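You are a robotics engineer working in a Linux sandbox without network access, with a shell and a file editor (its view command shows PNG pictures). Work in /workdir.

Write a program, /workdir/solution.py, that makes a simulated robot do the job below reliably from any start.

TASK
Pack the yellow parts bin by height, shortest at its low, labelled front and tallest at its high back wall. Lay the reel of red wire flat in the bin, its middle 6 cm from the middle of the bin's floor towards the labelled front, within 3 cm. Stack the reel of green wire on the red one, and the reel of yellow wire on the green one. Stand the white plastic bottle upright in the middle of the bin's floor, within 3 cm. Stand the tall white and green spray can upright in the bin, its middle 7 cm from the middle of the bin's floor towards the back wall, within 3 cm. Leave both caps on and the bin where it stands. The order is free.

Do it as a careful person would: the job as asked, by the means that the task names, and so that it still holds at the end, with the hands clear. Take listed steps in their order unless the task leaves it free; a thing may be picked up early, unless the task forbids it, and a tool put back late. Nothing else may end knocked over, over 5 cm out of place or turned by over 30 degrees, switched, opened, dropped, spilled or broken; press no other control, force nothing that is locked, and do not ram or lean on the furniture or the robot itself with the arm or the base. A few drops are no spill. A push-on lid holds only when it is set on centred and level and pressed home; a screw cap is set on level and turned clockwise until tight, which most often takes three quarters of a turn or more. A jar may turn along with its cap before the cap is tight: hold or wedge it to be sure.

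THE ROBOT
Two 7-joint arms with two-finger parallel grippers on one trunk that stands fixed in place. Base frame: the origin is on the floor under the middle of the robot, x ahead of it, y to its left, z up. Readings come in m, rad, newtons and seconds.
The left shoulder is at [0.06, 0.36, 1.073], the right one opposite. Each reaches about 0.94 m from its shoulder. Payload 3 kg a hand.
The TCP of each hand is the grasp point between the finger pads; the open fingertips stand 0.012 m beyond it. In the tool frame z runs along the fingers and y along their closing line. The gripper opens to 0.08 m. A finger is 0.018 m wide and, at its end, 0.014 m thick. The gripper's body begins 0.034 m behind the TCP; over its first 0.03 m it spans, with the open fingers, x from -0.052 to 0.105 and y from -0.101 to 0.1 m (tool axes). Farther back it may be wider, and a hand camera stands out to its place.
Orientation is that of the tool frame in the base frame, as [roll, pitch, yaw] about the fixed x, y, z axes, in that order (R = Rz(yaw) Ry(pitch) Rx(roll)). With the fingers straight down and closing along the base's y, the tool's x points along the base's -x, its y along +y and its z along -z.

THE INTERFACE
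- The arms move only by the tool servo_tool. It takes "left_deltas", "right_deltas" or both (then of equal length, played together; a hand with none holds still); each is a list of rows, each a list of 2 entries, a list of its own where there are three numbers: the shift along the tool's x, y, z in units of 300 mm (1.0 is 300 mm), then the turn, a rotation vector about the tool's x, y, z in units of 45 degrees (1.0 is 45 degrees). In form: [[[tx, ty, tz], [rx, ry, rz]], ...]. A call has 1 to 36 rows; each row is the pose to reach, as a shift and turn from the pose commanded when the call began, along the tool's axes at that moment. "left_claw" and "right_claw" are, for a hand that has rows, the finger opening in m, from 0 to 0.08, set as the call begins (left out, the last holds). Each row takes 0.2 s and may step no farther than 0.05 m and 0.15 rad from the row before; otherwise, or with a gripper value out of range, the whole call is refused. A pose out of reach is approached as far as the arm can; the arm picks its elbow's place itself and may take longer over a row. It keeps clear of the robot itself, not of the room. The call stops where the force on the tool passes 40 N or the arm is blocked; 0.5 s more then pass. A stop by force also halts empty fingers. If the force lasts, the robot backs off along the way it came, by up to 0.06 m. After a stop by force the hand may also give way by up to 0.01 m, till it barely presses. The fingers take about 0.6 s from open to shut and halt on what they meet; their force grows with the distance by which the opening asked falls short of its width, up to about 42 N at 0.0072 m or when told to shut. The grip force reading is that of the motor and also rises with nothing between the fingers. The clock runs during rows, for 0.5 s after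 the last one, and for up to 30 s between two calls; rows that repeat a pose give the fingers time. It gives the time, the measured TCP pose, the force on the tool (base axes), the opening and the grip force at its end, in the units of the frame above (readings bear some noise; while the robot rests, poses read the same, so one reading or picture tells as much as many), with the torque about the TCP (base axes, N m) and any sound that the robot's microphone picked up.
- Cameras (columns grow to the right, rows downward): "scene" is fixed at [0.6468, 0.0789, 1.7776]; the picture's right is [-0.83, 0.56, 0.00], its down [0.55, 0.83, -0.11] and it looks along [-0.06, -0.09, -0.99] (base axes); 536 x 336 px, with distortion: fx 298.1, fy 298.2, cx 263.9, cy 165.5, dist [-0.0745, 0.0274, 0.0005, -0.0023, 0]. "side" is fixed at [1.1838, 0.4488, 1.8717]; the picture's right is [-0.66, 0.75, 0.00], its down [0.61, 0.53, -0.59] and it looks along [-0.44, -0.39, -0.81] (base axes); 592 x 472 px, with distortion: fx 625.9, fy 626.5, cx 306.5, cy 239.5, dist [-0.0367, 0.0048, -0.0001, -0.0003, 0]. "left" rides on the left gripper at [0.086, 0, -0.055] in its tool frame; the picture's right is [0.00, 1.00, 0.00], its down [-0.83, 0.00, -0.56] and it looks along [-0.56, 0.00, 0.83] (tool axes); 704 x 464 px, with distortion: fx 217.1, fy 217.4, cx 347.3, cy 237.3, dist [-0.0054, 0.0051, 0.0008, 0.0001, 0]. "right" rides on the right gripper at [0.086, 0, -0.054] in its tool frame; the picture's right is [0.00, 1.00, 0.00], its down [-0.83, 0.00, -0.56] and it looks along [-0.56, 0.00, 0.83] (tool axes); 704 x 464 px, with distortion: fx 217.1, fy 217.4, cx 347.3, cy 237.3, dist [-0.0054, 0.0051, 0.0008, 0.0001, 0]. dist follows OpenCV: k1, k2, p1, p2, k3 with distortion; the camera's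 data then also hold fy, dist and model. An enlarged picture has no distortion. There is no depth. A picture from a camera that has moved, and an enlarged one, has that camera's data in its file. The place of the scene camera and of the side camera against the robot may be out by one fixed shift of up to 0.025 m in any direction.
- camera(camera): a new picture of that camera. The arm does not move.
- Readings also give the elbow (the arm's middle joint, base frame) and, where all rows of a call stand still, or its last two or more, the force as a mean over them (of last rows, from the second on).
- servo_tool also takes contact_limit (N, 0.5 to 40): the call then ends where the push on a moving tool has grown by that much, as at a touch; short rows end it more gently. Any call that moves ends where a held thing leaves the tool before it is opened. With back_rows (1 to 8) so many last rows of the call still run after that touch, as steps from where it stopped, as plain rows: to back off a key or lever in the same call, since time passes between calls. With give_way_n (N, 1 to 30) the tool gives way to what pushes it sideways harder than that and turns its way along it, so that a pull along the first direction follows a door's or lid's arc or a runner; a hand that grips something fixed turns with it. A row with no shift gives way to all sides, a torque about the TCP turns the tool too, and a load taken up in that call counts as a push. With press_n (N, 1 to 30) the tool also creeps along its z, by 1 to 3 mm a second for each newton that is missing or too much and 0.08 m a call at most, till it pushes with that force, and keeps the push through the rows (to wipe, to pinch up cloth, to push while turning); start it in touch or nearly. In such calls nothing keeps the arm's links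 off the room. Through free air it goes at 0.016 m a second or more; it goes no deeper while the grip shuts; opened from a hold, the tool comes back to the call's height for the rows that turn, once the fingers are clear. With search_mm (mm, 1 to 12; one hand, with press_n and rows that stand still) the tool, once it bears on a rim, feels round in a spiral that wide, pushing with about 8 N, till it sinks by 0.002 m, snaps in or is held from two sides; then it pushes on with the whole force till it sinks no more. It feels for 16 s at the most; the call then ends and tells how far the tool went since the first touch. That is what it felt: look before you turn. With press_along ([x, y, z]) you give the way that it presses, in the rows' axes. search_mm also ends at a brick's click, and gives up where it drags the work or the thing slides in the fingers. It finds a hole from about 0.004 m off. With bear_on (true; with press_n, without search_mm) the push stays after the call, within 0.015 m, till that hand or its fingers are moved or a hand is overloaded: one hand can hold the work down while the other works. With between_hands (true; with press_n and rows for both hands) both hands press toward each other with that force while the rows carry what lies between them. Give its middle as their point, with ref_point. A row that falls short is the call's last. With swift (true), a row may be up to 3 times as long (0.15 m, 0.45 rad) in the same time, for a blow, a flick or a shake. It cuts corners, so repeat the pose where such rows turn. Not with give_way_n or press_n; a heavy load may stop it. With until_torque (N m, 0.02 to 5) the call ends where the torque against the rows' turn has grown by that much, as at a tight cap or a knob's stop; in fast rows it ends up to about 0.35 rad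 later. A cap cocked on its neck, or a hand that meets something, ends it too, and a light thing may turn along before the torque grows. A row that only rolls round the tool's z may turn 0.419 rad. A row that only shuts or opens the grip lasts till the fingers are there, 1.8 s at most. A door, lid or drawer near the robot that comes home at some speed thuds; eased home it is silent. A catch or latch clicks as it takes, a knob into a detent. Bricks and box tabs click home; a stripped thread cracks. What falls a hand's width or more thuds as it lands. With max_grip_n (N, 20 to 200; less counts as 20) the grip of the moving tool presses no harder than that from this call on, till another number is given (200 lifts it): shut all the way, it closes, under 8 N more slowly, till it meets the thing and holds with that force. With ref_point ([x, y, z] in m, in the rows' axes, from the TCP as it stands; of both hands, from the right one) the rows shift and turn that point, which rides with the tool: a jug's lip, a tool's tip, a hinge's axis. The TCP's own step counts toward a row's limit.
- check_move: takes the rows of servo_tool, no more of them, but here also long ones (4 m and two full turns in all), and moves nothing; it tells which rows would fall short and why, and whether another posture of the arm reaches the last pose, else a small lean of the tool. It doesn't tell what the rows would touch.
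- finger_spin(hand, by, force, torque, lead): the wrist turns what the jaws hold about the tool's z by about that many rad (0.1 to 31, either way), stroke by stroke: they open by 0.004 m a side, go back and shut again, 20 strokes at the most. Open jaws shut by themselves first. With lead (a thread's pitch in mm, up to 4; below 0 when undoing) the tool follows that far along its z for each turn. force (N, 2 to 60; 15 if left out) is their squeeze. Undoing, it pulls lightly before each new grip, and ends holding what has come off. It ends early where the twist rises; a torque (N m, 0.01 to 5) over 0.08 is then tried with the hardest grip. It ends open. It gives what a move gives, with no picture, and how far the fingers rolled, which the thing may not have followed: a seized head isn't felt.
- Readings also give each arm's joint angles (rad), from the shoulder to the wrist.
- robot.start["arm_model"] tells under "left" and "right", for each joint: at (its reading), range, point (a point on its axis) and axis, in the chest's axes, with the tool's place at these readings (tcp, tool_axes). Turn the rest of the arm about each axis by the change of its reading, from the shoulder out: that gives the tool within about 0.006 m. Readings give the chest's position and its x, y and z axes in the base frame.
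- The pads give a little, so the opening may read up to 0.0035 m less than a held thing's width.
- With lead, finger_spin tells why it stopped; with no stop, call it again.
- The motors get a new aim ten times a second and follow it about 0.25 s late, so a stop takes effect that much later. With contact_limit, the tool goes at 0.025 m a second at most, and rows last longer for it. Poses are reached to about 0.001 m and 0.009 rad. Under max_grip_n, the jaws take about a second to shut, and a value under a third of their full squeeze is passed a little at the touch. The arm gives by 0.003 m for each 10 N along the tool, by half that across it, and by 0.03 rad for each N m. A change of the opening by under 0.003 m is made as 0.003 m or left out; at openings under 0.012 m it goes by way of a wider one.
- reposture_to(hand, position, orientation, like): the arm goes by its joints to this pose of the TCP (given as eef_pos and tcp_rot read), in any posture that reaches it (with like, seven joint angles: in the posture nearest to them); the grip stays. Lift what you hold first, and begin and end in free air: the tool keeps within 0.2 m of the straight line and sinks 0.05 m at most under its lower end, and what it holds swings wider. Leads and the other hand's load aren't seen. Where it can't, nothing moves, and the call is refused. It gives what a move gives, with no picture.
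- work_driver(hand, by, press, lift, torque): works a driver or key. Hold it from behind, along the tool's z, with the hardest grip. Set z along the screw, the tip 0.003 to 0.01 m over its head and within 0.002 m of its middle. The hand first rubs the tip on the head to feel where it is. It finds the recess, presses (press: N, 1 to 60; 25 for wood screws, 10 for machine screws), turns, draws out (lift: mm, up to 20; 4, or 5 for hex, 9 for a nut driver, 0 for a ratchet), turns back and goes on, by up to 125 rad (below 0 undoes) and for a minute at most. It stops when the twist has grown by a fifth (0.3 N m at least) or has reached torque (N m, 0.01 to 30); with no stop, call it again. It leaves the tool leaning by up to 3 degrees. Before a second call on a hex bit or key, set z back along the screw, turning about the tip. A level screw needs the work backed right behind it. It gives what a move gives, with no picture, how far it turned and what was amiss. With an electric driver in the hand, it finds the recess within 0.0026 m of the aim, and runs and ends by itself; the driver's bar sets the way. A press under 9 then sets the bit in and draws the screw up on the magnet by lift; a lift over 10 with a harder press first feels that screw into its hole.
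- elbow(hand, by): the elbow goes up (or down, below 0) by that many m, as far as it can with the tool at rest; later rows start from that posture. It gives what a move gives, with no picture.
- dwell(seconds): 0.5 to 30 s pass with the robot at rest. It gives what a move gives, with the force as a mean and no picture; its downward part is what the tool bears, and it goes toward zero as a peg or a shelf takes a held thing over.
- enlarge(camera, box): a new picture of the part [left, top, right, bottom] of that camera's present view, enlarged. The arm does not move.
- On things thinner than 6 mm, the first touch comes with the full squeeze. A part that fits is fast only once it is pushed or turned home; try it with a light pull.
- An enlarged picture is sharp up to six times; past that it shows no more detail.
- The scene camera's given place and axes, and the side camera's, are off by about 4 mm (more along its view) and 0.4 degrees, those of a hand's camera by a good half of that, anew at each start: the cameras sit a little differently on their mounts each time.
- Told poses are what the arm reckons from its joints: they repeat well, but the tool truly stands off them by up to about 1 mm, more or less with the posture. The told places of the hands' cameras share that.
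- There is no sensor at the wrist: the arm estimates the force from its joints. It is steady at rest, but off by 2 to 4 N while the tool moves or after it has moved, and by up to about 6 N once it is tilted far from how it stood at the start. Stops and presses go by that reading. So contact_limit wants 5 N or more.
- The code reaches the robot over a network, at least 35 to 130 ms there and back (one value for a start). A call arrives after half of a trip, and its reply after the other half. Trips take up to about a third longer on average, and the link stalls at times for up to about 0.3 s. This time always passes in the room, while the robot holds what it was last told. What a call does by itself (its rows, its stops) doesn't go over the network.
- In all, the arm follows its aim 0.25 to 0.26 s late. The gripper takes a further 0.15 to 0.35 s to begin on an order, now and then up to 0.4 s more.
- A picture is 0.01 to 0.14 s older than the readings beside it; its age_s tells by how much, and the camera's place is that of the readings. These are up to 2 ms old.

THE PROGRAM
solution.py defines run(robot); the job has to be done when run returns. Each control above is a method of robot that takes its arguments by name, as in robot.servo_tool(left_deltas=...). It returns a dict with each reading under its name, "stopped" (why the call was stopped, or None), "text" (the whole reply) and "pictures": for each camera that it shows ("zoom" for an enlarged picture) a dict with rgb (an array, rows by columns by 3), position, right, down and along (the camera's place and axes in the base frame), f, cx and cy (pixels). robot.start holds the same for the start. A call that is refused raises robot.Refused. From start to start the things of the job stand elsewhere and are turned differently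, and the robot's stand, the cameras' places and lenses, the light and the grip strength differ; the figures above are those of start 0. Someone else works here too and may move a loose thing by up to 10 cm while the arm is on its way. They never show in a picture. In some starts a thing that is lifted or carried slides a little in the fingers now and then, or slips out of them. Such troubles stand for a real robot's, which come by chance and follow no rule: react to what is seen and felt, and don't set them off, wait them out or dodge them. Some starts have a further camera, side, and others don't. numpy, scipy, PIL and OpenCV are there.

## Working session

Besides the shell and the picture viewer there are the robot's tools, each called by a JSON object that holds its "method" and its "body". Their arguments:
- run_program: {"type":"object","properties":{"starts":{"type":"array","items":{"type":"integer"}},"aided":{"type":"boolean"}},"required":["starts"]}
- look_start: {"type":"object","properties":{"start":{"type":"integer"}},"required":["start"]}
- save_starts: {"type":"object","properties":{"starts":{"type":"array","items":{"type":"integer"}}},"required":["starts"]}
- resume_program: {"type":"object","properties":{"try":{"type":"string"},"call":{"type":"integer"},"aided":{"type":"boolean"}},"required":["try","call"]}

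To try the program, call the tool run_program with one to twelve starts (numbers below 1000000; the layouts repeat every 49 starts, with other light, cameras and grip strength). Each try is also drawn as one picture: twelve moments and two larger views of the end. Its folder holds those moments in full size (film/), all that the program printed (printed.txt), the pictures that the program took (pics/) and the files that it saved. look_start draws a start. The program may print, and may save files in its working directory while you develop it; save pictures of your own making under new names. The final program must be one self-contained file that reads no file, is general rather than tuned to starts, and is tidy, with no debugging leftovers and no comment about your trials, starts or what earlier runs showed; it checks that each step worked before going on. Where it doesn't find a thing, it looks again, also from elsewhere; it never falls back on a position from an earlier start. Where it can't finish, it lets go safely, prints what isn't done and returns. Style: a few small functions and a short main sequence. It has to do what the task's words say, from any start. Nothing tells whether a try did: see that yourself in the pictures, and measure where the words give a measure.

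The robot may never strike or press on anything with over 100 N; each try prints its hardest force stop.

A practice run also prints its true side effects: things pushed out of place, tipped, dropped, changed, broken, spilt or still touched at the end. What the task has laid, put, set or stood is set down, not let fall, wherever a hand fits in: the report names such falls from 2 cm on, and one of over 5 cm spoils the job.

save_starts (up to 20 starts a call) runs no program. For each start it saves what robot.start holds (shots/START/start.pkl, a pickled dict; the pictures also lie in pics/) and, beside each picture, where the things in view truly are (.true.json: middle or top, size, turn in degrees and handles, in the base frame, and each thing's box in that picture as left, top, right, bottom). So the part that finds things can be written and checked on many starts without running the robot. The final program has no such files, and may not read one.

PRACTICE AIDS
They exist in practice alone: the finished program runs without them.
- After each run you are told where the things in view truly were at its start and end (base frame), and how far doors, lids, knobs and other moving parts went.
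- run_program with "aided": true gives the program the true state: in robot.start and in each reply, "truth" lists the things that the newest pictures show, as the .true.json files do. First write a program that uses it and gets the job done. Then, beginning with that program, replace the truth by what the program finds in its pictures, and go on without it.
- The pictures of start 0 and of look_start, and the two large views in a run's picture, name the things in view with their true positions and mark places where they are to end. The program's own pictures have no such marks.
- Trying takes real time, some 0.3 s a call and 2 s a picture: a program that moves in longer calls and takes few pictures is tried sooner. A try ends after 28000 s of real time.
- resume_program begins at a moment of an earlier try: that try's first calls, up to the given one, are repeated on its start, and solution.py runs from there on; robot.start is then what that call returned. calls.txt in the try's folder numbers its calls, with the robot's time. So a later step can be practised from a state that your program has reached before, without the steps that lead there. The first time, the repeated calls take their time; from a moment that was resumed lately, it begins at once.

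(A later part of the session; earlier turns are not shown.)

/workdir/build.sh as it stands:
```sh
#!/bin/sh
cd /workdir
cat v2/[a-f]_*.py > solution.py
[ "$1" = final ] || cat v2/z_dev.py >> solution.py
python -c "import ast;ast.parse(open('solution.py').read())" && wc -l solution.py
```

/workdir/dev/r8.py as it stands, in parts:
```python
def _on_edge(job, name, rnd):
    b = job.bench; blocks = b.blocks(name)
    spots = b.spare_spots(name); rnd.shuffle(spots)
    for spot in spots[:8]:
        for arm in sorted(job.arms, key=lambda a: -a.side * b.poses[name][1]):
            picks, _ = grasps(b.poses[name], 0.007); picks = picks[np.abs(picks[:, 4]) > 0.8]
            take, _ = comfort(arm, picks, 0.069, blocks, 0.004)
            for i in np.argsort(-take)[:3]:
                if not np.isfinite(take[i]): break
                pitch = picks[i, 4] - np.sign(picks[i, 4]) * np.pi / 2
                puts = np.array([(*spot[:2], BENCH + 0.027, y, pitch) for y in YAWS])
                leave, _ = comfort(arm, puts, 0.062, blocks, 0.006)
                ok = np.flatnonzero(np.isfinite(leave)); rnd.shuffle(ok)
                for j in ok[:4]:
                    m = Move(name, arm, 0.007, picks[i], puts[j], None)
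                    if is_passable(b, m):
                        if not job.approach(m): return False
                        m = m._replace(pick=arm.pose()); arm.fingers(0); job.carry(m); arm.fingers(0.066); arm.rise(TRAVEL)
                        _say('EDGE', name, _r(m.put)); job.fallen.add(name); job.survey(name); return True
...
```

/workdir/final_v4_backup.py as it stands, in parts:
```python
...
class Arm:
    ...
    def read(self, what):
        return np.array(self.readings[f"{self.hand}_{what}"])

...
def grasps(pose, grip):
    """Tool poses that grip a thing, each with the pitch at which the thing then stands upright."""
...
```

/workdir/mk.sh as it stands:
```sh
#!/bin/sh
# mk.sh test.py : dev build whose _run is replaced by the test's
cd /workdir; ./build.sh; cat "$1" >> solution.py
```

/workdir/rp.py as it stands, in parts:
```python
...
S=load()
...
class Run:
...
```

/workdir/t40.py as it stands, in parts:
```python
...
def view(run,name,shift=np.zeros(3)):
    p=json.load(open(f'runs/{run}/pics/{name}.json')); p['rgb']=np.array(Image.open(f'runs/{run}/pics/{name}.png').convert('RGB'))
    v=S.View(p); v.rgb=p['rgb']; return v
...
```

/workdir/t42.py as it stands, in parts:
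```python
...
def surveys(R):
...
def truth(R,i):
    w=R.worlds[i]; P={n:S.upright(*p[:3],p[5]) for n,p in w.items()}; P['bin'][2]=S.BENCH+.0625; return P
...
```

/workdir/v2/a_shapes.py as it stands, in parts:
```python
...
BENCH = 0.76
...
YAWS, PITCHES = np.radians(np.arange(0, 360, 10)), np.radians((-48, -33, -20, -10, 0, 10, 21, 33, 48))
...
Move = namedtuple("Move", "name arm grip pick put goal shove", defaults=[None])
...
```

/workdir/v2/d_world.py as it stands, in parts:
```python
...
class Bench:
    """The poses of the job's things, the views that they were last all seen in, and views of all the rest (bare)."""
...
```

{"method": "run_program", "body": {"starts": [3,10,17,24,31,38], "aided": true}}

```text
start 3: the program ran to its end; ended at 250 s after 97 calls; force stops 0; side effects: none; picture: runs/041_start3/film.png
truly, at the start (base frame, m): red wire reel middle [0.64, -0.26, 0.772], turned -176.0 degrees; parts bin top [0.696, 0.102, 0.764], turned -34.0 degrees; green wire reel middle [0.622, -0.096, 0.772], turned -22.0 degrees; yellow wire reel middle [0.647, 0.359, 0.772], turned -154.0 degrees; alcohol bottle middle [0.719, -0.189, 0.818], turned -123.0 degrees; activator can middle [0.571, -0.243, 0.837], turned 176.0 degrees; can cap middle [0.571, -0.243, 0.92], turned 176.0 degrees; lid middle [0.719, -0.189, 0.87], turned -123.0 degrees; parts bin middle [0.696, 0.102, 0.822], turned -34.0 degrees; radio aerial middle [0.873, 0.223, 0.859], turned to 0.6 degrees (shut -45.0, open 3.0); fresh paper towel middle [0.9, -0.27, 0.76], its own corners [[0.852, -0.205, 0.76], [0.839, -0.324, 0.76], [0.948, -0.336, 0.76], [0.961, -0.216, 0.76]], 100% lying open
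truly, at the end (base frame, m): red wire reel middle [0.657, 0.068, 0.776], turned -177.0 degrees; parts bin top [0.696, 0.102, 0.764], turned -34.0 degrees; green wire reel middle [0.653, 0.075, 0.8], turned 23.0 degrees; yellow wire reel middle [0.651, 0.073, 0.824], turned -179.0 degrees; alcohol bottle middle [0.702, 0.109, 0.822], turned -38.0 degrees; activator can middle [0.74, 0.16, 0.841], turned -159.0 degrees
truly, parts that move: radio aerial turns from -45 (shut) to 3 (open) degrees: 0.6 at the start, 0.6 to 0.6 on the way, 0.6 at the end; cooling fan turns from 0 (shut) to 360 (open) degrees: 0 at the start, 0 to 0 on the way, 0 at the end; truck camera turns from 0 (shut) to 48 (open) degrees: -0 at the start, -0 to -0 on the way, -0 at the end; cab door turns from 0 (shut) to 65 (open) degrees: 0 at the start, 0 to 0 on the way, 0 at the end; video aerial turns from -50 (shut) to 50 (open) degrees: 0 at the start, 0 to 0 on the way, 0 at the end; video lead turns from -50 (shut) to 50 (open) degrees: 0 at the start, 0 to 0 on the way, 0 at the end; motor lead turns from 0 (shut) to 60 (open) degrees: -0 at the start, -0 to -0 on the way, -0 at the end; video loom turns from -25 (shut) to 25 (open) degrees: -0 at the start, -0 to -0 on the way, -0 at the end
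green reel None
red reel None
[]

start 10: the program ran to its end; ended at 375 s after 142 calls; force stops 0; side effects: none; picture: runs/041_start10/film.png
truly, at the start (base frame, m): red wire reel middle [0.687, -0.327, 0.772], turned 95.0 degrees; parts bin top [0.742, 0.039, 0.764], turned -55.0 degrees; green wire reel middle [0.697, -0.188, 0.772], turned 16.0 degrees; yellow wire reel middle [0.705, 0.282, 0.772], turned 11.0 degrees; alcohol bottle middle [0.83, -0.15, 0.818], turned -90.0 degrees; activator can middle [0.77, -0.316, 0.837], turned -152.0 degrees; parts bin middle [0.742, 0.039, 0.822], turned -55.0 degrees; can cap middle [0.77, -0.316, 0.92], turned -152.0 degrees; radio aerial middle [0.923, 0.173, 0.859], turned to 0.6 degrees (shut -45.0, open 3.0); motor lead middle [0.947, 0.235, 0.863], turned to -0.0 degrees (shut 0.0, open 60.0); battery socket middle [0.971, 0.207, 0.869], turned to 0.0 degrees (shut -25.0, open 0.0); video lead middle [0.999, 0.261, 0.935], turned to 0.0 degrees (shut -50.0, open 50.0); video loom middle [0.987, 0.249, 0.898], turned to -0.0 degrees (shut -25.0, open 25.0); cab door middle [0.941, 0.342, 0.862], turned to 0.0 degrees (shut 0.0, open 65.0); cooling fan middle [1.0, 0.297, 0.946], turned to 0.0 degrees (shut 0.0, open 360.0); rear wheel middle [0.932, 0.218, 0.796], turned to 0.0 degrees (shut 0.0, open 360.0)
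truly, at the end (base frame, m): red wire reel middle [0.692, 0.022, 0.776], turned 170.0 degrees; parts bin top [0.742, 0.039, 0.764], turned -55.0 degrees; green wire reel middle [0.692, 0.029, 0.8], turned -20.0 degrees; yellow wire reel middle [0.692, 0.029, 0.824], turned -24.0 degrees; alcohol bottle middle [0.748, 0.041, 0.822], turned -53.0 degrees; activator can middle [0.803, 0.081, 0.841], turned -128.0 degrees
truly, parts that move: radio aerial turns from -45 (shut) to 3 (open) degrees: 0.6 at the start, 0.6 to 0.6 on the way, 0.6 at the end; motor lead turns from 0 (shut) to 60 (open) degrees: -0 at the start, -0 to -0 on the way, -0 at the end; battery socket turns from -25 (shut) to 0 (open) degrees: 0 at the start, 0 to 0 on the way, 0 at the end; video lead turns from -50 (shut) to 50 (open) degrees: 0 at the start, 0 to 0 on the way, 0 at the end; video loom turns from -25 (shut) to 25 (open) degrees: -0 at the start, -0 to -0 on the way, -0 at the end; cab door turns from 0 (shut) to 65 (open) degrees: 0 at the start, 0 to 0 on the way, 0 at the end; cooling fan turns from 0 (shut) to 360 (open) degrees: 0 at the start, 0 to 0 on the way, 0 at the end; rear wheel turns from 0 (shut) to 360 (open) degrees: 0 at the start, 0 to 0 on the way, 0 at the end
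green reel None
red reel None
[]

start 17: the program ran to its end; ended at 247 s after 92 calls; force stops 0; side effects: none; picture: runs/041_start17/film.png
truly, at the start (base frame, m): red wire reel middle [0.597, -0.327, 0.772], turned 116.0 degrees; parts bin top [0.643, 0.003, 0.764], turned -40.0 degrees; green wire reel middle [0.573, -0.205, 0.772], turned 137.0 degrees; yellow wire reel middle [0.603, 0.284, 0.772], turned 67.0 degrees; alcohol bottle middle [0.673, -0.235, 0.818], turned -59.0 degrees; activator can middle [0.668, -0.514, 0.837], turned 3.0 degrees; lid middle [0.673, -0.235, 0.87], turned -59.0 degrees; can cap middle [0.668, -0.514, 0.92], turned 3.0 degrees; parts bin middle [0.643, 0.003, 0.822], turned -40.0 degrees; radio aerial middle [0.823, 0.123, 0.859], turned to 0.6 degrees (shut -45.0, open 3.0); motor lead middle [0.847, 0.186, 0.863], turned to -0.0 degrees (shut 0.0, open 60.0); video lead middle [0.899, 0.211, 0.935], turned to 0.0 degrees (shut -50.0, open 50.0); battery socket middle [0.871, 0.157, 0.869], turned to 0.0 degrees (shut -25.0, open 0.0); cab door middle [0.841, 0.292, 0.862], turned to 0.0 degrees (shut 0.0, open 65.0); cooling fan middle [0.9, 0.247, 0.946], turned to 0.0 degrees (shut 0.0, open 360.0); video loom middle [0.887, 0.199, 0.898], turned to -0.0 degrees (shut -25.0, open 25.0)
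truly, at the end (base frame, m): red wire reel middle [0.623, -0.045, 0.776], turned 72.0 degrees; parts bin top [0.643, 0.003, 0.764], turned -39.0 degrees; green wire reel middle [0.626, -0.041, 0.8], turned 67.0 degrees; yellow wire reel middle [0.627, -0.045, 0.824], turned 37.0 degrees; alcohol bottle middle [0.652, 0.012, 0.822], turned -39.0 degrees; activator can middle [0.693, 0.06, 0.841], turned 53.0 degrees
truly, parts that move: radio aerial turns from -45 (shut) to 3 (open) degrees: 0.6 at the start, 0.6 to 0.6 on the way, 0.6 at the end; motor lead turns from 0 (shut) to 60 (open) degrees: -0 at the start, -0 to -0 on the way, -0 at the end; video lead turns from -50 (shut) to 50 (open) degrees: 0 at the start, 0 to 0 on the way, 0 at the end; battery socket turns from -25 (shut) to 0 (open) degrees: 0 at the start, 0 to 0 on the way, 0 at the end; cab door turns from 0 (shut) to 65 (open) degrees: 0 at the start, 0 to 0 on the way, 0 at the end; cooling fan turns from 0 (shut) to 360 (open) degrees: 0 at the start, 0 to 0 on the way, 0 at the end; video loom turns from -25 (shut) to 25 (open) degrees: -0 at the start, -0 to -0 on the way, -0 at the end; truck camera turns from 0 (shut) to 48 (open) degrees: -0 at the start, -0 to -0 on the way, -0 at the end
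green reel None
yellow reel None
[]

start 24: the program ran to its end; ended at 333 s after 127 calls; force stops 0; side effects: none; picture: runs/041_start24/film.png
truly, at the start (base frame, m): red wire reel middle [0.65, -0.284, 0.772], turned 154.0 degrees; parts bin top [0.696, -0.013, 0.764], turned -74.0 degrees; green wire reel middle [0.682, -0.178, 0.772], turned -163.0 degrees; yellow wire reel middle [0.666, 0.144, 0.772], turned 111.0 degrees; alcohol bottle middle [0.78, -0.2, 0.818], turned -90.0 degrees; activator can middle [0.723, -0.537, 0.837], turned -148.0 degrees; can cap middle [0.723, -0.537, 0.92], turned -148.0 degrees; lid middle [0.78, -0.2, 0.87], turned -90.0 degrees; parts bin middle [0.696, -0.013, 0.822], turned -74.0 degrees; radio aerial middle [0.873, 0.123, 0.859], turned to 0.6 degrees (shut -45.0, open 3.0); motor lead middle [0.897, 0.185, 0.863], turned to -0.0 degrees (shut 0.0, open 60.0); fresh paper towel middle [0.9, -0.37, 0.76], its own corners [[0.852, -0.305, 0.76], [0.839, -0.424, 0.76], [0.948, -0.436, 0.76], [0.961, -0.316, 0.76]], 100% lying open
truly, at the end (base frame, m): red wire reel middle [0.644, -0.015, 0.776], turned 159.0 degrees; parts bin top [0.696, -0.013, 0.764], turned -74.0 degrees; green wire reel middle [0.646, -0.008, 0.8], turned 2.0 degrees; yellow wire reel middle [0.645, -0.01, 0.824], turned 100.0 degrees; alcohol bottle middle [0.706, -0.013, 0.822], turned -74.0 degrees; activator can middle [0.766, 0.005, 0.841], turned -92.0 degrees
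truly, parts that move: radio aerial turns from -45 (shut) to 3 (open) degrees: 0.6 at the start, 0.6 to 0.6 on the way, 0.6 at the end; motor lead turns from 0 (shut) to 60 (open) degrees: -0 at the start, -0 to -0 on the way, -0 at the end; truck camera turns from 0 (shut) to 48 (open) degrees: -0 at the start, -0 to -0 on the way, -0 at the end; cab door turns from 0 (shut) to 65 (open) degrees: 0 at the start, 0 to 0 on the way, 0 at the end; cooling fan turns from 0 (shut) to 360 (open) degrees: 0 at the start, 0 to 0 on the way, 0 at the end; video aerial turns from -50 (shut) to 50 (open) degrees: 0 at the start, 0 to 0 on the way, 0 at the end; video lead turns from -50 (shut) to 50 (open) degrees: 0 at the start, 0 to 0 on the way, 0 at the end; front wheel turns from 0 (shut) to 360 (open) degrees: 0 at the start, 0 to 0 on the way, 0 at the end
green reel None
red reel None
[]

start 31: the program ran to its end; ended at 280 s after 107 calls; force stops 0; side effects: none; picture: runs/041_start31/film.png
truly, at the start (base frame, m): red wire reel middle [0.664, -0.295, 0.772], turned -145.0 degrees; parts bin top [0.71, 0.05, 0.764], turned -90.0 degrees; green wire reel middle [0.659, -0.155, 0.772], turned -8.0 degrees; yellow wire reel middle [0.675, 0.205, 0.772], turned -69.0 degrees; alcohol bottle middle [0.791, -0.336, 0.818], turned 90.0 degrees; activator can middle [0.782, -0.438, 0.837], turned 164.0 degrees; parts bin middle [0.71, 0.05, 0.822], turned -90.0 degrees; radio aerial middle [0.873, 0.173, 0.859], turned to 0.6 degrees (shut -45.0, open 3.0); motor lead middle [0.897, 0.236, 0.863], turned to -0.0 degrees (shut 0.0, open 60.0); battery socket middle [0.921, 0.207, 0.869], turned to 0.0 degrees (shut -25.0, open 0.0);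 rear wheel middle [0.881, 0.218, 0.796], turned to 0.0 degrees (shut 0.0, open 360.0); video loom middle [0.937, 0.249, 0.898], turned to -0.0 degrees (shut -25.0, open 25.0); video lead middle [0.949, 0.261, 0.935], turned to 0.0 degrees (shut -50.0, open 50.0); can cap middle [0.782, -0.438, 0.92], turned 164.0 degrees; lid middle [0.791, -0.336, 0.87], turned 90.0 degrees; cooling fan middle [0.95, 0.297, 0.946], turned to 0.0 degrees (shut 0.0, open 360.0)
truly, at the end (base frame, m): red wire reel middle [0.661, 0.035, 0.776], turned 149.0 degrees; parts bin top [0.71, 0.05, 0.764], turned -90.0 degrees; green wire reel middle [0.665, 0.035, 0.8], turned -47.0 degrees; yellow wire reel middle [0.662, 0.036, 0.824], turned 92.0 degrees; alcohol bottle middle [0.72, 0.049, 0.822], turned 91.0 degrees; activator can middle [0.781, 0.051, 0.841], turned -166.0 degrees
truly, parts that move: radio aerial turns from -45 (shut) to 3 (open) degrees: 0.6 at the start, 0.6 to 0.6 on the way, 0.6 at the end; motor lead turns from 0 (shut) to 60 (open) degrees: -0 at the start, -0 to -0 on the way, -0 at the end; battery socket turns from -25 (shut) to 0 (open) degrees: 0 at the start, 0 to 0 on the way, 0 at the end; rear wheel turns from 0 (shut) to 360 (open) degrees: 0 at the start, 0 to 0 on the way, 0 at the end; video loom turns from -25 (shut) to 25 (open) degrees: -0 at the start, -0 to -0 on the way, -0 at the end; video lead turns from -50 (shut) to 50 (open) degrees: 0 at the start, 0 to 0 on the way, 0 at the end; cooling fan turns from 0 (shut) to 360 (open) degrees: 0 at the start, 0 to 0 on the way, 0 at the end; truck camera turns from 0 (shut) to 48 (open) degrees: -0 at the start, -0 to -0 on the way, -0 at the end
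green reel None
yellow reel None
[]

start 38: the program ran to its end; ended at 265 s after 103 calls; force stops 0; side effects: none; picture: runs/041_start38/film.png
truly, at the start (base frame, m): red wire reel middle [0.706, -0.283, 0.772], turned 83.0 degrees; parts bin top [0.76, 0.05, 0.764], turned -90.0 degrees; green wire reel middle [0.687, -0.117, 0.772], turned 40.0 degrees; yellow wire reel middle [0.726, 0.335, 0.772], turned 164.0 degrees; alcohol bottle middle [0.827, -0.126, 0.818], turned 60.0 degrees; activator can middle [0.727, -0.46, 0.837], turned 90.0 degrees; parts bin middle [0.76, 0.05, 0.822], turned -90.0 degrees; can cap middle [0.727, -0.46, 0.92], turned 90.0 degrees; radio aerial middle [0.923, 0.173, 0.859], turned to 0.6 degrees (shut -45.0, open 3.0); motor lead middle [0.947, 0.235, 0.863], turned to -0.0 degrees (shut 0.0, open 60.0); rear wheel middle [0.932, 0.218, 0.796], turned to 0.0 degrees (shut 0.0, open 360.0); battery socket middle [0.971, 0.207, 0.869], turned to 0.0 degrees (shut -25.0, open 0.0); lid middle [0.827, -0.126, 0.87], turned 60.0 degrees; cab door middle [0.941, 0.342, 0.862], turned to 0.0 degrees (shut 0.0, open 65.0); video loom middle [0.987, 0.249, 0.898], turned to -0.0 degrees (shut -25.0, open 25.0); video lead middle [0.999, 0.261, 0.935], turned to 0.0 degrees (shut -50.0, open 50.0)
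truly, at the end (base frame, m): red wire reel middle [0.706, 0.067, 0.776], turned 64.0 degrees; parts bin top [0.76, 0.05, 0.764], turned -90.0 degrees; green wire reel middle [0.71, 0.072, 0.8], turned 0.0 degrees; yellow wire reel middle [0.709, 0.072, 0.824], turned 96.0 degrees; alcohol bottle middle [0.767, 0.049, 0.822], turned 90.0 degrees; activator can middle [0.833, 0.049, 0.841], turned 120.0 degrees
truly, parts that move: radio aerial turns from -45 (shut) to 3 (open) degrees: 0.6 at the start, 0.6 to 0.6 on the way, 0.6 at the end; motor lead turns from 0 (shut) to 60 (open) degrees: -0 at the start, -0 to -0 on the way, -0 at the end; rear wheel turns from 0 (shut) to 360 (open) degrees: 0 at the start, 0 to 0 on the way, 0 at the end; battery socket turns from -25 (shut) to 0 (open) degrees: 0 at the start, 0 to 0 on the way, 0 at the end; cab door turns from 0 (shut) to 65 (open) degrees: 0 at the start, 0 to 0 on the way, 0 at the end; video loom turns from -25 (shut) to 25 (open) degrees: -0 at the start, -0 to -0 on the way, -0 at the end; video lead turns from -50 (shut) to 50 (open) degrees: 0 at the start, 0 to 0 on the way, 0 at the end; truck camera turns from 0 (shut) to 48 (open) degrees: -0 at the start, -0 to -0 on the way, -0 at the end
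green reel None
yellow reel None
[]
```

```bash
cd /workdir && grep -hE "^(SURVEY|DONE .* False|  LOOK False)|left the|slip" runs/041_*/trace.txt | cut -c1-170; python - <<'EOF'
s=open('/workdir/dev/r8.py').read()
s=s.replace("picks, _ = grasps(b.poses[name], 0.007); picks = picks[np.abs(picks[:, 4]) > 0.8]","picks = np.array([(*b.poses[name][:2], BENCH + 0.021, y, 0.99) for y in YAWS])")
s=s.replace("Move(name, arm, 0.007,","Move(name, arm, 0.009,")
open('/workdir/dev/r8.py','w').write(s)
EOF
cat > t45.py <<'EOF'
from t42 import *
S._say=print; S._r=lambda x:np.round(x,2).tolist()
exec(open('dev/r8.py').read(),S.__dict__)
for name in ('041_start3','041_start17','041_start38'):
    R=Run(name); j=R.job; s=surveys(R)[0]
    j.bench=S.Bench(truth(R,s[-1]),[R.view(i) for i in s])
    j.approach=lambda m:print(m.name,m.arm.hand,m.pick.round(2),m.put.round(2))
    for n in S.REELS: print(S._on_edge(j,n,np.random.default_rng(0)))
EOF
python t45.py
```

```text
SURVEY 29s missing [] doubted ((),): red -1,1 | gre -2,1 | yel -3,1 | bot -1,1 a-4 | can 1,2 | bin 0,1 a-1
    28 t95 r rows20 [0.695, -0.128, 0.924] gap 0.0000 stopped in row 10 (right hand): the held thing left the tool; the commanded pose is now the measured 
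DONE green reel False gre -8,-22 true [0.705, -0.165, 0.772, 0.0, 85.0]
SURVEY 12s missing [] doubted (('green reel',),): red -1,2 | gre -2,0 | yel -3,1 | bot -1,1 a-4 | can 1,2 | bin 0,1 a-1
  LOOK False yel 40,55
DONE yellow reel False yel 40,55 true [0.664, 0.228, 0.772, 0.0, 102.0]
SURVEY 9s missing [] doubted ((),): red -1,2 | gre -1,-0 | yel -1,1 | bot -1,1 a-4 | can 1,2 | bin 1,1 a-1
    89 t242 r rows18 [0.819, -0.12, 0.933] gap 0.0000 stopped in row 5 (right hand): the held thing left the tool; the commanded pose is now the measured  
DONE bottle False bot 4,-4 a-6 true [0.827, -0.146, 0.819, 0.0, 2.0]
SURVEY 53s missing [] doubted (('bottle',),): red -1,2 | gre -1,-0 | yel -1,-1 | bot 0,1 a-1 | can 1,2 | bin 1,1 a-1
SURVEY 1s missing [] doubted ((),): red -1,2 | gre -1,-0 | yel -1,-1 | bot 3,4 a9 | can -0,1 | bin 1,0 a-1
SURVEY 29s missing [] doubted ((),): red -2,-1 | gre -2,-1 | yel -2,3 | bot 2,0 a2 | can 3,-2 | bin 1,2 a-0
SURVEY 1s missing [] doubted ((),): red -1,1 | gre -1,-1 | yel -3,3 | bot 3,1 a1 | can 0,-1 | bin 0,2 a-1
SURVEY 29s missing [] doubted ((),): red -1,-2 | gre -1,-2 | yel -3,-1 | bot 1,-2 a-6 | can 3,-4 | bin 1,-3 a-1
    28 t92 r rows22 [0.679, -0.164, 0.864] gap 0.0260 stopped in row 6 (right hand): the held thing left the tool; the commanded pose is now the measured  
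DONE green reel False gre 17,5 true [0.665, -0.182, 0.772, 0.0, -75.0]
SURVEY 12s missing [] doubted (('green reel',),): red -1,-0 | gre 1,-2 | yel -3,-1 | bot 1,-2 a-6 | can 3,-4 | bin 1,-1 a-0
    63 t184 l rows15 [0.661, 0.104, 0.919] gap 0.0000 stopped in row 8 (left hand): the held thing left the tool; the commanded pose is now the measured o 
DONE yellow reel False yel -18,14 true [0.684, 0.13, 0.772, 0.0, 195.0]
SURVEY 11s missing [] doubted (('yellow reel',),): red -1,-0 | gre -1,-2 | yel -0,-1 | bot 1,-2 a-6 | can 3,-4 | bin 1,-1 a-1
SURVEY 1s missing [] doubted ((),): red -1,-0 | gre -1,-2 | yel -1,-0 | bot 4,1 a4 | can 1,2 | bin 1,-1 a-0
SURVEY 29s missing [] doubted ((),): red -3,-2 | gre -3,-2 | yel -2,-1 | bot 1,0 a-1 | can -1,-0 | bin 2,-1 a-1
SURVEY 1s missing [] doubted ((),): red -3,-0 | gre -0,-2 | yel 2,-1 | bot -3,-0 a3 | can -1,2 | bin 1,-1 a-1
SURVEY 28s missing [] doubted ((),): red -0,1 | gre -2,1 | yel -1,-1 | bot 2,0 a2 | can 2,1 | bin 2,0 a0
  LOOK False red -33,54
DONE red reel False red -33,54 true [0.696, -0.348, 0.772, 0.0, -61.0]
SURVEY 12s missing [] doubted ((),): red -1,1 | gre -2,1 | yel -1,-1 | bot 2,0 a2 | can 2,1 | bin 1,0 a1
SURVEY 1s missing [] doubted ((),): red -2,0 | gre -3,-0 | yel 1,-1 | bot -2,3 a2 | can 5,2 | bin 1,0 a0
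SURVEY 29s missing [] doubted ((),): red -5,-2 | gre -5,-1 | yel -2,-0 | bot -1,1 a-1 | can 3,0 | bin -2,1 a0
  LOOK False yel 60,-58
DONE yellow reel False yel 60,-58 true [0.664, 0.393, 0.772, 0.0, 256.0]
SURVEY 11s missing [] doubted ((),): red -1,0 | gre -1,-0 | yel -1,-1 | bot -1,1 a-1 | can 3,0 | bin -1,0 a0
SURVEY 1s missing [] doubted ((),): red -1,0 | gre -1,-0 | yel -1,1 | bot 2,4 a-12 | can 0,-0 | bin -1,0 a0
red reel right [ 0.64 -0.26  0.78  5.24  0.99] [ 0.82 -0.49  0.79  1.22 -0.58]
False
green reel left [ 0.62 -0.1   0.78  3.14  0.99] [ 0.62 -0.17  0.79  5.06 -0.58]
False
yellow reel left [0.65 0.36 0.78 3.49 0.99] [ 0.7   0.41  0.79  4.36 -0.58]
False
red reel right [ 0.6  -0.33  0.78  4.01  0.99] [ 0.58 -0.51  0.79  0.87 -0.58]
False
green reel left [ 0.57 -0.2   0.78  3.14  0.99] [ 0.66  0.53  0.79  4.71 -0.58]
False
yellow reel left [0.6  0.28 0.78 3.67 0.99] [ 0.58  0.13  0.79  5.59 -0.58]
False
red reel right [ 0.71 -0.28  0.78  2.79  0.99] [ 0.82 -0.25  0.79  0.7  -0.58]
False
green reel left [ 0.69 -0.12  0.78  3.49  0.99] [ 0.8   0.21  0.79  4.71 -0.58]
False
yellow reel left [0.73 0.34 0.78 3.84 0.99] [ 0.66  0.39  0.79  5.93 -0.58]
False
```

```bash
cd /workdir && ./mk.sh dev/r8.py
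```

```text
1106 solution.py
```

{"method": "run_program", "body": {"starts": [3,17,38,45,6], "aided": true}}

```text
start 3: the program ran to its end; ended at 593 s after 215 calls; force stops 0; side effects: none; picture: runs/042_start3/film.png
truly, at the start (base frame, m): red wire reel middle [0.64, -0.26, 0.772], turned -176.0 degrees; parts bin top [0.696, 0.102, 0.764], turned -34.0 degrees; green wire reel middle [0.622, -0.096, 0.772], turned -22.0 degrees; yellow wire reel middle [0.647, 0.359, 0.772], turned -154.0 degrees; alcohol bottle middle [0.719, -0.189, 0.818], turned -123.0 degrees; activator can middle [0.571, -0.243, 0.837], turned 176.0 degrees; can cap middle [0.571, -0.243, 0.92], turned 176.0 degrees; lid middle [0.719, -0.189, 0.87], turned -123.0 degrees; parts bin middle [0.696, 0.102, 0.822], turned -34.0 degrees; radio aerial middle [0.873, 0.223, 0.859], turned to 0.6 degrees (shut -45.0, open 3.0); fresh paper towel middle [0.9, -0.27, 0.76], its own corners [[0.852, -0.205, 0.76], [0.839, -0.324, 0.76], [0.948, -0.336, 0.76], [0.961, -0.216, 0.76]], 100% lying open
truly, at the end (base frame, m): red wire reel middle [0.657, 0.068, 0.776], turned -105.0 degrees; parts bin top [0.696, 0.102, 0.764], turned -34.0 degrees; green wire reel middle [0.653, 0.076, 0.8], turned -29.0 degrees; yellow wire reel middle [0.652, 0.072, 0.824], turned 177.0 degrees; alcohol bottle middle [0.702, 0.108, 0.822], turned -38.0 degrees; activator can middle [0.734, 0.161, 0.841], turned -170.0 degrees
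truly, parts that move: radio aerial turns from -45 (shut) to 3 (open) degrees: 0.6 at the start, 0.6 to 0.6 on the way, 0.6 at the end; cooling fan turns from 0 (shut) to 360 (open) degrees: 0 at the start, 0 to 0 on the way, 0 at the end; truck camera turns from 0 (shut) to 48 (open) degrees: -0 at the start, -0 to -0 on the way, -0 at the end; cab door turns from 0 (shut) to 65 (open) degrees: 0 at the start, 0 to 0 on the way, 0 at the end; video aerial turns from -50 (shut) to 50 (open) degrees: 0 at the start, 0 to 0 on the way, 0 at the end; video lead turns from -50 (shut) to 50 (open) degrees: 0 at the start, 0 to 0 on the way, 0 at the end; motor lead turns from 0 (shut) to 60 (open) degrees: -0 at the start, -0 to -0 on the way, -0 at the end; video loom turns from -25 (shut) to 25 (open) degrees: -0 at the start, -0 to -0 on the way, -0 at the end
green reel True
yellow reel True
[]

start 17: the program ran to its end; ended at 504 s after 178 calls; force stops 0; side effects: none; picture: runs/042_start17/film.png
truly, at the start (base frame, m): red wire reel middle [0.597, -0.327, 0.772], turned 116.0 degrees; parts bin top [0.643, 0.003, 0.764], turned -40.0 degrees; green wire reel middle [0.573, -0.205, 0.772], turned 137.0 degrees; yellow wire reel middle [0.603, 0.284, 0.772], turned 67.0 degrees; alcohol bottle middle [0.673, -0.235, 0.818], turned -59.0 degrees; activator can middle [0.668, -0.514, 0.837], turned 3.0 degrees; lid middle [0.673, -0.235, 0.87], turned -59.0 degrees; can cap middle [0.668, -0.514, 0.92], turned 3.0 degrees; parts bin middle [0.643, 0.003, 0.822], turned -40.0 degrees; radio aerial middle [0.823, 0.123, 0.859], turned to 0.6 degrees (shut -45.0, open 3.0); motor lead middle [0.847, 0.186, 0.863], turned to -0.0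 degrees (shut 0.0, open 60.0); video lead middle [0.899, 0.211, 0.935], turned to 0.0 degrees (shut -50.0, open 50.0); battery socket middle [0.871, 0.157, 0.869], turned to 0.0 degrees (shut -25.0, open 0.0); cab door middle [0.841, 0.292, 0.862], turned to 0.0 degrees (shut 0.0, open 65.0); cooling fan middle [0.9, 0.247, 0.946], turned to 0.0 degrees (shut 0.0, open 360.0); video loom middle [0.887, 0.199, 0.898], turned to -0.0 degrees (shut -25.0, open 25.0)
truly, at the end (base frame, m): red wire reel middle [0.624, -0.044, 0.776], turned 76.0 degrees; parts bin top [0.643, 0.003, 0.764], turned -40.0 degrees; green wire reel middle [0.627, -0.041, 0.8], turned 110.0 degrees; yellow wire reel middle [0.626, -0.043, 0.824], turned 17.0 degrees; alcohol bottle middle [0.651, 0.013, 0.822], turned -39.0 degrees; activator can middle [0.691, 0.06, 0.841], turned 43.0 degrees
truly, parts that move: radio aerial turns from -45 (shut) to 3 (open) degrees: 0.6 at the start, 0.6 to 0.6 on the way, 0.6 at the end; motor lead turns from 0 (shut) to 60 (open) degrees: -0 at the start, -0 to -0 on the way, -0 at the end; video lead turns from -50 (shut) to 50 (open) degrees: 0 at the start, 0 to 0 on the way, 0 at the end; battery socket turns from -25 (shut) to 0 (open) degrees: 0 at the start, 0 to 0 on the way, 0 at the end; cab door turns from 0 (shut) to 65 (open) degrees: 0 at the start, 0 to 0 on the way, 0 at the end; cooling fan turns from 0 (shut) to 360 (open) degrees: 0 at the start, 0 to 0 on the way, 0 at the end; video loom turns from -25 (shut) to 25 (open) degrees: -0 at the start, -0 to -0 on the way, -0 at the end; truck camera turns from 0 (shut) to 48 (open) degrees: -0 at the start, -0 to -0 on the way, -0 at the end
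green reel True
red reel False
[]

start 38: the program ran to its end; ended at 490 s after 173 calls; force stops 0; side effects: none; picture: runs/042_start38/film.png
truly, at the start (base frame, m): red wire reel middle [0.706, -0.283, 0.772], turned 83.0 degrees; parts bin top [0.76, 0.05, 0.764], turned -90.0 degrees; green wire reel middle [0.687, -0.117, 0.772], turned 40.0 degrees; yellow wire reel middle [0.726, 0.335, 0.772], turned 164.0 degrees; alcohol bottle middle [0.827, -0.126, 0.818], turned 60.0 degrees; activator can middle [0.727, -0.46, 0.837], turned 90.0 degrees; parts bin middle [0.76, 0.05, 0.822], turned -90.0 degrees; can cap middle [0.727, -0.46, 0.92], turned 90.0 degrees; radio aerial middle [0.923, 0.173, 0.859], turned to 0.6 degrees (shut -45.0, open 3.0); motor lead middle [0.947, 0.235, 0.863], turned to -0.0 degrees (shut 0.0, open 60.0); rear wheel middle [0.932, 0.218, 0.796], turned to 0.0 degrees (shut 0.0, open 360.0); battery socket middle [0.971, 0.207, 0.869], turned to 0.0 degrees (shut -25.0, open 0.0); lid middle [0.827, -0.126, 0.87], turned 60.0 degrees; cab door middle [0.941, 0.342, 0.862], turned to 0.0 degrees (shut 0.0, open 65.0); video loom middle [0.987, 0.249, 0.898], turned to -0.0 degrees (shut -25.0, open 25.0); video lead middle [0.999, 0.261, 0.935], turned to 0.0 degrees (shut -50.0, open 50.0)
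truly, at the end (base frame, m): red wire reel middle [0.71, 0.065, 0.776], turned -16.0 degrees; parts bin top [0.76, 0.05, 0.764], turned -90.0 degrees; green wire reel middle [0.714, 0.066, 0.8], turned -78.0 degrees; yellow wire reel middle [0.713, 0.066, 0.824], turned 36.0 degrees; alcohol bottle middle [0.767, 0.049, 0.822], turned 91.0 degrees; activator can middle [0.831, 0.049, 0.841], turned 120.0 degrees
truly, parts that move: radio aerial turns from -45 (shut) to 3 (open) degrees: 0.6 at the start, 0.6 to 0.6 on the way, 0.6 at the end; motor lead turns from 0 (shut) to 60 (open) degrees: -0 at the start, -0 to -0 on the way, -0 at the end; rear wheel turns from 0 (shut) to 360 (open) degrees: 0 at the start, 0 to 0 on the way, 0 at the end; battery socket turns from -25 (shut) to 0 (open) degrees: 0 at the start, 0 to 0 on the way, 0 at the end; cab door turns from 0 (shut) to 65 (open) degrees: 0 at the start, 0 to 0 on the way, 0 at the end; video loom turns from -25 (shut) to 25 (open) degrees: -0 at the start, -0 to -0 on the way, -0 at the end; video lead turns from -50 (shut) to 50 (open) degrees: 0 at the start, 0 to 0 on the way, 0 at the end; truck camera turns from 0 (shut) to 48 (open) degrees: -0 at the start, -0 to -0 on the way, -0 at the end
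green reel True
yellow reel True
[]

start 45: the program ran to its end; ended at 486 s after 168 calls; force stops 0; side effects: none; picture: runs/042_start45/film.png
truly, at the start (base frame, m): red wire reel middle [0.64, -0.25, 0.772], turned -90.0 degrees; parts bin top [0.694, 0.059, 0.764], turned -67.0 degrees; green wire reel middle [0.64, -0.13, 0.772], turned -90.0 degrees; yellow wire reel middle [0.658, 0.363, 0.772], turned 164.0 degrees; alcohol bottle middle [0.79, -0.104, 0.818], turned 167.0 degrees; activator can middle [0.589, -0.346, 0.837], turned -6.0 degrees; can cap middle [0.589, -0.346, 0.92], turned -6.0 degrees; parts bin middle [0.694, 0.059, 0.822], turned -67.0 degrees; lid middle [0.79, -0.104, 0.87], turned 167.0 degrees; radio aerial middle [0.873, 0.173, 0.859], turned to 0.6 degrees (shut -45.0, open 3.0); motor lead middle [0.897, 0.235, 0.863], turned to -0.0 degrees (shut 0.0, open 60.0); cab door middle [0.891, 0.342, 0.862], turned to 0.0 degrees (shut 0.0, open 65.0); battery socket middle [0.921, 0.207, 0.869], turned to 0.0 degrees (shut -25.0, open 0.0); rear wheel middle [0.882, 0.218, 0.796], turned to 0.0 degrees (shut 0.0, open 360.0); video loom middle [0.937, 0.249, 0.898], turned to -0.0 degrees (shut -25.0, open 25.0); video lead middle [0.949, 0.261, 0.935], turned to 0.0 degrees (shut -50.0, open 50.0)
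truly, at the end (base frame, m): red wire reel middle [0.652, 0.028, 0.776], turned -107.0 degrees; parts bin top [0.694, 0.059, 0.764], turned -67.0 degrees; green wire reel middle [0.657, 0.029, 0.8], turned -138.0 degrees; yellow wire reel middle [0.658, 0.034, 0.824], turned 120.0 degrees; alcohol bottle middle [0.704, 0.063, 0.822], turned 109.0 degrees; activator can middle [0.759, 0.086, 0.841], turned 16.0 degrees
truly, parts that move: radio aerial turns from -45 (shut) to 3 (open) degrees: 0.6 at the start, 0.6 to 0.6 on the way, 0.6 at the end; motor lead turns from 0 (shut) to 60 (open) degrees: -0 at the start, -0 to -0 on the way, -0 at the end; cab door turns from 0 (shut) to 65 (open) degrees: 0 at the start, 0 to 0 on the way, 0 at the end; battery socket turns from -25 (shut) to 0 (open) degrees: 0 at the start, 0 to 0 on the way, 0 at the end; rear wheel turns from 0 (shut) to 360 (open) degrees: 0 at the start, 0 to 0 on the way, 0 at the end; video loom turns from -25 (shut) to 25 (open) degrees: -0 at the start, -0 to -0 on the way, -0 at the end; video lead turns from -50 (shut) to 50 (open) degrees: 0 at the start, 0 to 0 on the way, 0 at the end; cooling fan turns from 0 (shut) to 360 (open) degrees: 0 at the start, 0 to 0 on the way, 0 at the end
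green reel True
yellow reel True
[]

start 6: the program ran to its end; ended at 442 s after 162 calls; force stops 0; side effects: wire reel green tipped; picture: runs/042_start6/film.png
truly, at the start (base frame, m): red wire reel middle [0.668, -0.267, 0.772], turned -35.0 degrees; parts bin top [0.74, 0.014, 0.764], turned -91.0 degrees; green wire reel middle [0.671, -0.129, 0.772], turned -148.0 degrees; yellow wire reel middle [0.705, 0.202, 0.772], turned -113.0 degrees; alcohol bottle middle [0.83, -0.15, 0.818], turned -90.0 degrees; activator can middle [0.764, -0.424, 0.837], turned -116.0 degrees; can cap middle [0.764, -0.424, 0.92], turned -116.0 degrees; parts bin middle [0.74, 0.014, 0.822], turned -91.0 degrees; lid middle [0.83, -0.15, 0.87], turned -90.0 degrees
truly, at the end (base frame, m): red wire reel middle [0.691, -0.001, 0.776], turned -100.0 degrees; parts bin top [0.74, 0.014, 0.764], turned -91.0 degrees; green wire reel middle [0.691, -0.003, 0.8], turned 106.0 degrees; yellow wire reel middle [0.691, -0.003, 0.824], turned -135.0 degrees; alcohol bottle middle [0.752, 0.012, 0.822], turned -91.0 degrees; activator can middle [0.816, 0.01, 0.841], turned -87.0 degrees
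truly, parts that move: cab door turns from 0 (shut) to 65 (open) degrees: 0 at the start, 0 to 0 on the way, 0 at the end; truck camera turns from 0 (shut) to 48 (open) degrees: -0 at the start, -0 to -0 on the way, -0 at the end; cooling fan turns from 0 (shut) to 360 (open) degrees: 0 at the start, 0 to 0 on the way, 0 at the end; video aerial turns from -50 (shut) to 50 (open) degrees: 0 at the start, 0 to 0 on the way, 0 at the end; video lead turns from -50 (shut) to 50 (open) degrees: 0 at the start, 0 to 0 on the way, 0 at the end; radio aerial turns from -45 (shut) to 3 (open) degrees: 0.6 at the start, 0.6 to 0.6 on the way, 0.6 at the end; motor lead turns from 0 (shut) to 60 (open) degrees: -0 at the start, -0 to -0 on the way, -0 at the end; battery socket turns from -25 (shut) to 0 (open) degrees: 0 at the start, 0 to 0 on the way, 0 at the end
green reel True
red reel True
[]
```

```bash
cd /workdir; for n in 3 17 38 45 6; do echo "== $n"; grep -hE "^(SURVEY|EDGE|PLAN|DONE .* False|  LOOK False)|left the" runs/042_start$n/trace.txt | grep -v "None$" | sed -E 's/\| bot.*//; s/stopped in.*left the tool.*/SLIP/' | cut -c1-150; done
```

```text
== 3
SURVEY 29s missing [] doubted ((),): red -3,-2 | gre -2,-3 | yel -2,-1 
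EDGE green reel [0.76, -0.03, 0.787, 1.745, -0.581]
SURVEY 11s missing [] doubted (('green reel',),): red -3,-2 | gre -2,-2 tilt 90/90.0 | yel -2,-1 
EDGE yellow reel [0.72, 0.51, 0.787, 0.0, -0.581]
SURVEY 12s missing [] doubted (('yellow reel',),): red -3,-2 | gre -2,-3 tilt 90/90.0 | yel 0,-1 tilt 90/90.0 
PLAN 33s -> ('can', 'right', 0.0755, [0.57, -0.243, 0.927, 2.967, 0.0], [0.62, -0.11, 0.927, 3.239, 0.0])
PLAN 2s -> ('red reel', 'right', 0.013, [0.637, -0.262, 0.785, 4.712, 0.367], [0.657, 0.067, 0.807, 5.857, 0.37])
    76 t231 r rows22 [0.64, -0.24, 0.866] gap 0.0130 SLIP
DONE red reel False red 8,-8 true [0.631, -0.253, 0.772, 0.0, -81.0]
SURVEY 10s missing [] doubted (('red reel', 'green reel', 'yellow reel'),): red -2,-2 | gre -2,-2 tilt 90/90.0 | yel 2,-1 tilt 90/90.0 
PLAN 2s -> ('red reel', 'right', 0.013, [0.629, -0.255, 0.785, 4.712, 0.367], [0.657, 0.067, 0.807, 5.858, 0.37])
PLAN 9s -> ('green reel', 'right', -0.013, [0.768, -0.033, 0.787, 1.774, -0.576], [0.62, 0.29, 0.785, 3.415, 0.99])
PLAN 2s -> ('green reel', 'left', 0.007, [0.618, 0.292, 0.779, 5.934, 0.175], [0.654, 0.075, 0.807, 5.858, 0.17])
PLAN 9s -> ('yellow reel', 'left', 0.007, [0.724, 0.51, 0.787, 0.041, -0.576], [0.72, 0.37, 0.779, 3.589, 0.99])
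PLAN 1s -> ('yellow reel', 'left', 0.007, [0.718, 0.372, 0.779, 0.175, 0.0], [0.653, 0.073, 0.831, 5.858, 0.0])
PLAN 1s -> ('bottle', 'right', 0.0495, [0.72, -0.189, 0.868, 0.0, -0.175], [0.702, 0.108, 0.872, 1.495, -0.17])
PLAN 1s -> ('can', 'right', 0.0755, [0.622, -0.109, 0.927, 0.349, -0.576], [0.738, 0.16, 0.931, 6.731, -0.58])
    176 t500 r rows21 [0.631, -0.096, 1.015] gap 0.0325 SLIP
DONE can False can -2,3 true [0.629, -0.11, 0.852, 0.0, -76.0]
SURVEY 24s missing [] doubted (('can',),): red -2,-0 | gre 0,-3 | yel 1,0 
PLAN 1s -> ('can', 'right', 0.0755, [0.63, -0.111, 0.927, 0.175, -0.576], [0.738, 0.161, 0.931, 6.381, -0.58])
SURVEY 1s missing [] doubted ((),): red -2,-0 | gre 0,-3 | yel 1,0 
== 17
SURVEY 29s missing [] doubted ((),): red -1,-1 | gre -0,1 | yel -2,4 
EDGE green reel [0.58, -0.51, 0.787, 5.76, -0.581]
SURVEY 12s missing [] doubted (('green reel',),): red -1,-1 | gre 2,-0 tilt 90/90.0 | yel -2,4 
PLAN 2s -> ('red reel', 'right', 0.013, [0.596, -0.328, 0.785, 3.142, 0.367], [0.622, -0.043, 0.807, 2.278, 0.37])
PLAN 41s -> ('can', 'right', 0.0755, [0.671, -0.516, 0.927, 5.236, 0.0], [0.68, -0.41, 0.927, 5.42, 0.0])
PLAN 12s -> ('green reel', 'right', 0.007, [0.585, -0.51, 0.787, 5.735, -0.576], [0.58, -0.45, 0.779, 3.849, 0.99])
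DONE green reel False gre 0,-0 true [0.58, -0.45, 0.772, 0.0, 200.0]
SURVEY 1s missing [] doubted ((),): red -1,0 | gre 0,-0 | yel -2,4 
PLAN 1s -> ('green reel', 'right', 0.007, [0.58, -0.45, 0.779, 2.443, 0.367], [0.626, -0.04, 0.807, 2.449, 0.37])
PLAN 2s -> ('yellow reel', 'left', 0.007, [0.601, 0.288, 0.779, 2.793, 0.0], [0.625, -0.041, 0.831, 2.274, 0.0])
    111 t350 l rows22 [0.606, 0.215, 0.834] gap 0.0000 SLIP
DONE yellow reel False yel -5,35 true [0.606, 0.252, 0.772, 0.0, 147.0]
SURVEY 11s missing [] doubted (('yellow reel',),): red -1,0 | gre -1,-1 | yel -1,2 
PLAN 2s -> ('yellow reel', 'left', 0.007, [0.605, 0.254, 0.779, 2.967, 0.0], [0.625, -0.041, 0.831, 2.271, 0.0])
PLAN 1s -> ('bottle', 'right', 0.0495, [0.675, -0.235, 0.868, 3.316, 0.0], [0.649, 0.012, 0.872, 3.667, 0.0])
PLAN 1s -> ('can', 'right', 0.0755, [0.681, -0.409, 0.927, 1.92, 0.175], [0.69, 0.06, 0.931, 2.445, 0.17])
SURVEY 1s missing [] doubted ((),): red -1,0 | gre -2,-0 | yel -2,2 
== 38
SURVEY 28s missing [] doubted ((),): red -5,-0 | gre -4,-0 | yel -2,-0 
EDGE green reel [0.78, -0.21, 0.787, 2.094, -0.581]
SURVEY 13s missing [] doubted (('green reel',),): red -5,-0 | gre -2,1 tilt 90/90.0 | yel -2,-0 
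EDGE yellow reel [0.68, -0.13, 0.787, 0.349, -0.581]
SURVEY 12s missing [] doubted (('yellow reel',),): red -5,-0 | gre -2,0 tilt 90/90.0 | yel -2,1 tilt 90/90.0 
PLAN 2s -> ('red reel', 'right', 0.013, [0.701, -0.283, 0.785, 0.349, 0.367], [0.71, 0.064, 0.807, 11.177, 0.37])
PLAN 6s -> ('green reel', 'right', 0.007, [0.78, -0.207, 0.787, 2.054, -0.576], [0.8, -0.31, 0.779, 8.908, 0.99])
PLAN 1s -> ('green reel', 'right', 0.007, [0.799, -0.311, 0.779, 5.061, 0.367], [0.714, 0.066, 0.807, 11.177, 0.37])
PLAN 8s -> ('yellow reel', 'right', 0.007, [0.681, -0.131, 0.787, 0.275, -0.576], [0.7, -0.19, 0.779, 9.257, 0.99])
  LOOK False yel 0,-1 tilt 90/90.0
DONE yellow reel False yel 0,-1 tilt 90/90.0 true [0.69, -0.13, 0.786, 90.0, 20.0]
SURVEY 10s missing [] doubted (('yellow reel',),): red -1,0 | gre -2,1 | yel -3,2 tilt 90/90.0 
PLAN 8s -> ('yellow reel', 'right', 0.007, [0.681, -0.13, 0.787, 0.299, -0.576], [0.7, -0.19, 0.779, 9.256, 0.99])
PLAN 2s -> ('yellow reel', 'right', 0.007, [0.699, -0.191, 0.779, 0.0, 0.175], [0.712, 0.067, 0.831, 11.35, 0.17])
PLAN 0s -> ('bottle', 'right', 0.0495, [0.826, -0.125, 0.868, 0.175, -0.175], [0.769, 0.051, 0.872, 6.987, -0.17])
PLAN 1s -> ('can', 'right', 0.0755, [0.73, -0.46, 0.927, 2.967, 0.576], [0.832, 0.051, 0.931, 9.779, 0.58])
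SURVEY 1s missing [] doubted ((),): red -1,0 | gre -2,1 | yel -2,1 
== 45
SURVEY 29s missing [] doubted ((),): red -3,1 | gre -3,-2 | yel -3,1 
EDGE green reel [0.62, 0.49, 0.787, 5.061, -0.581]
SURVEY 13s missing [] doubted (('green reel',),): red -3,1 | gre 1,1 tilt 90/90.0 | yel -3,1 
EDGE yellow reel [0.74, 0.53, 0.787, 5.934, -0.581]
SURVEY 12s missing [] doubted (('yellow reel',),): red -3,1 | gre 1,1 tilt 90/90.0 | yel -0,-2 tilt 90/90.0 
PLAN 3s -> ('red reel', 'right', 0.013, [0.637, -0.249, 0.785, 2.094, 0.367], [0.653, 0.026, 0.807, 1.79, 0.37])
PLAN 33s -> ('green reel', 'left', 0.007, [0.625, 0.491, 0.787, 4.984, -0.576], [0.62, -0.15, 0.779, 3.186, 0.99])
PLAN 2s -> ('green reel', 'right', 0.007, [0.62, -0.151, 0.779, 2.094, 0.175], [0.657, 0.028, 0.807, 1.964, 0.17])
PLAN 8s -> ('yellow reel', 'left', 0.007, [0.741, 0.523, 0.787, 5.992, -0.576], [0.74, 0.45, 0.779, 4.059, 0.99])
PLAN 1s -> ('yellow reel', 'left', 0.007, [0.741, 0.449, 0.779, 6.109, 0.0], [0.659, 0.033, 0.831, 5.106, 0.0])
PLAN 1s -> ('bottle', 'right', 0.0495, [0.792, -0.104, 0.868, 3.142, 0.175], [0.705, 0.063, 0.872, 2.139, 0.17])
PLAN 1s -> ('can', 'right', 0.0755, [0.59, -0.346, 0.927, 6.109, -0.349], [0.761, 0.086, 0.931, 6.502, -0.35])
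SURVEY 1s missing [] doubted ((),): red 1,-2 | gre -1,-2 | yel -0,-2 
== 6
SURVEY 28s missing [] doubted ((),): red -1,-2 | gre -1,-3 | yel -1,-0 
EDGE green reel [0.7, 0.53, 0.787, 3.84, -0.581]
SURVEY 12s missing [] doubted (('green reel',),): red -1,-2 | gre 4,0 tilt 90/90.0 | yel -1,-0 
EDGE red reel [0.68, -0.53, 0.787, 1.745, -0.581]
SURVEY 11s missing [] doubted (('red reel',),): red -1,-2 tilt 90/90.0 | gre 4,0 tilt 90/90.0 | yel -1,-0 
PLAN 10s -> ('red reel', 'right', -0.007, [0.679, -0.531, 0.787, 1.681, -0.576], [0.7, -0.31, 0.779, 2.769, 0.99])
PLAN 2s -> ('red reel', 'right', 0.013, [0.7, -0.308, 0.785, 2.443, 0.367], [0.691, -0.0, 0.807, 1.373, 0.37])
PLAN 10s -> ('green reel', 'left', 0.007, [0.695, 0.517, 0.787, 0.725, -0.576], [0.7, 0.47, 0.779, 2.42, 0.99])
PLAN 1s -> ('green reel', 'left', 0.007, [0.699, 0.473, 0.779, 1.92, 0.367], [0.691, -0.001, 0.807, 1.373, 0.37])
PLAN 2s -> ('yellow reel', 'left', 0.007, [0.704, 0.202, 0.779, 1.571, 0.175], [0.691, -0.001, 0.831, 1.198, 0.17])
PLAN 0s -> ('bottle', 'right', 0.0495, [0.831, -0.152, 0.868, 3.142, 0.175], [0.751, 0.012, 0.872, 3.118, 0.17])
PLAN 1s -> ('can', 'right', 0.0755, [0.766, -0.427, 0.927, 2.967, 0.367], [0.814, 0.011, 0.931, 3.467, 0.37])
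SURVEY 1s missing [] doubted ((),): red 0,0 | gre 0,2 tilt 0/180.0 | yel 1,2 
```

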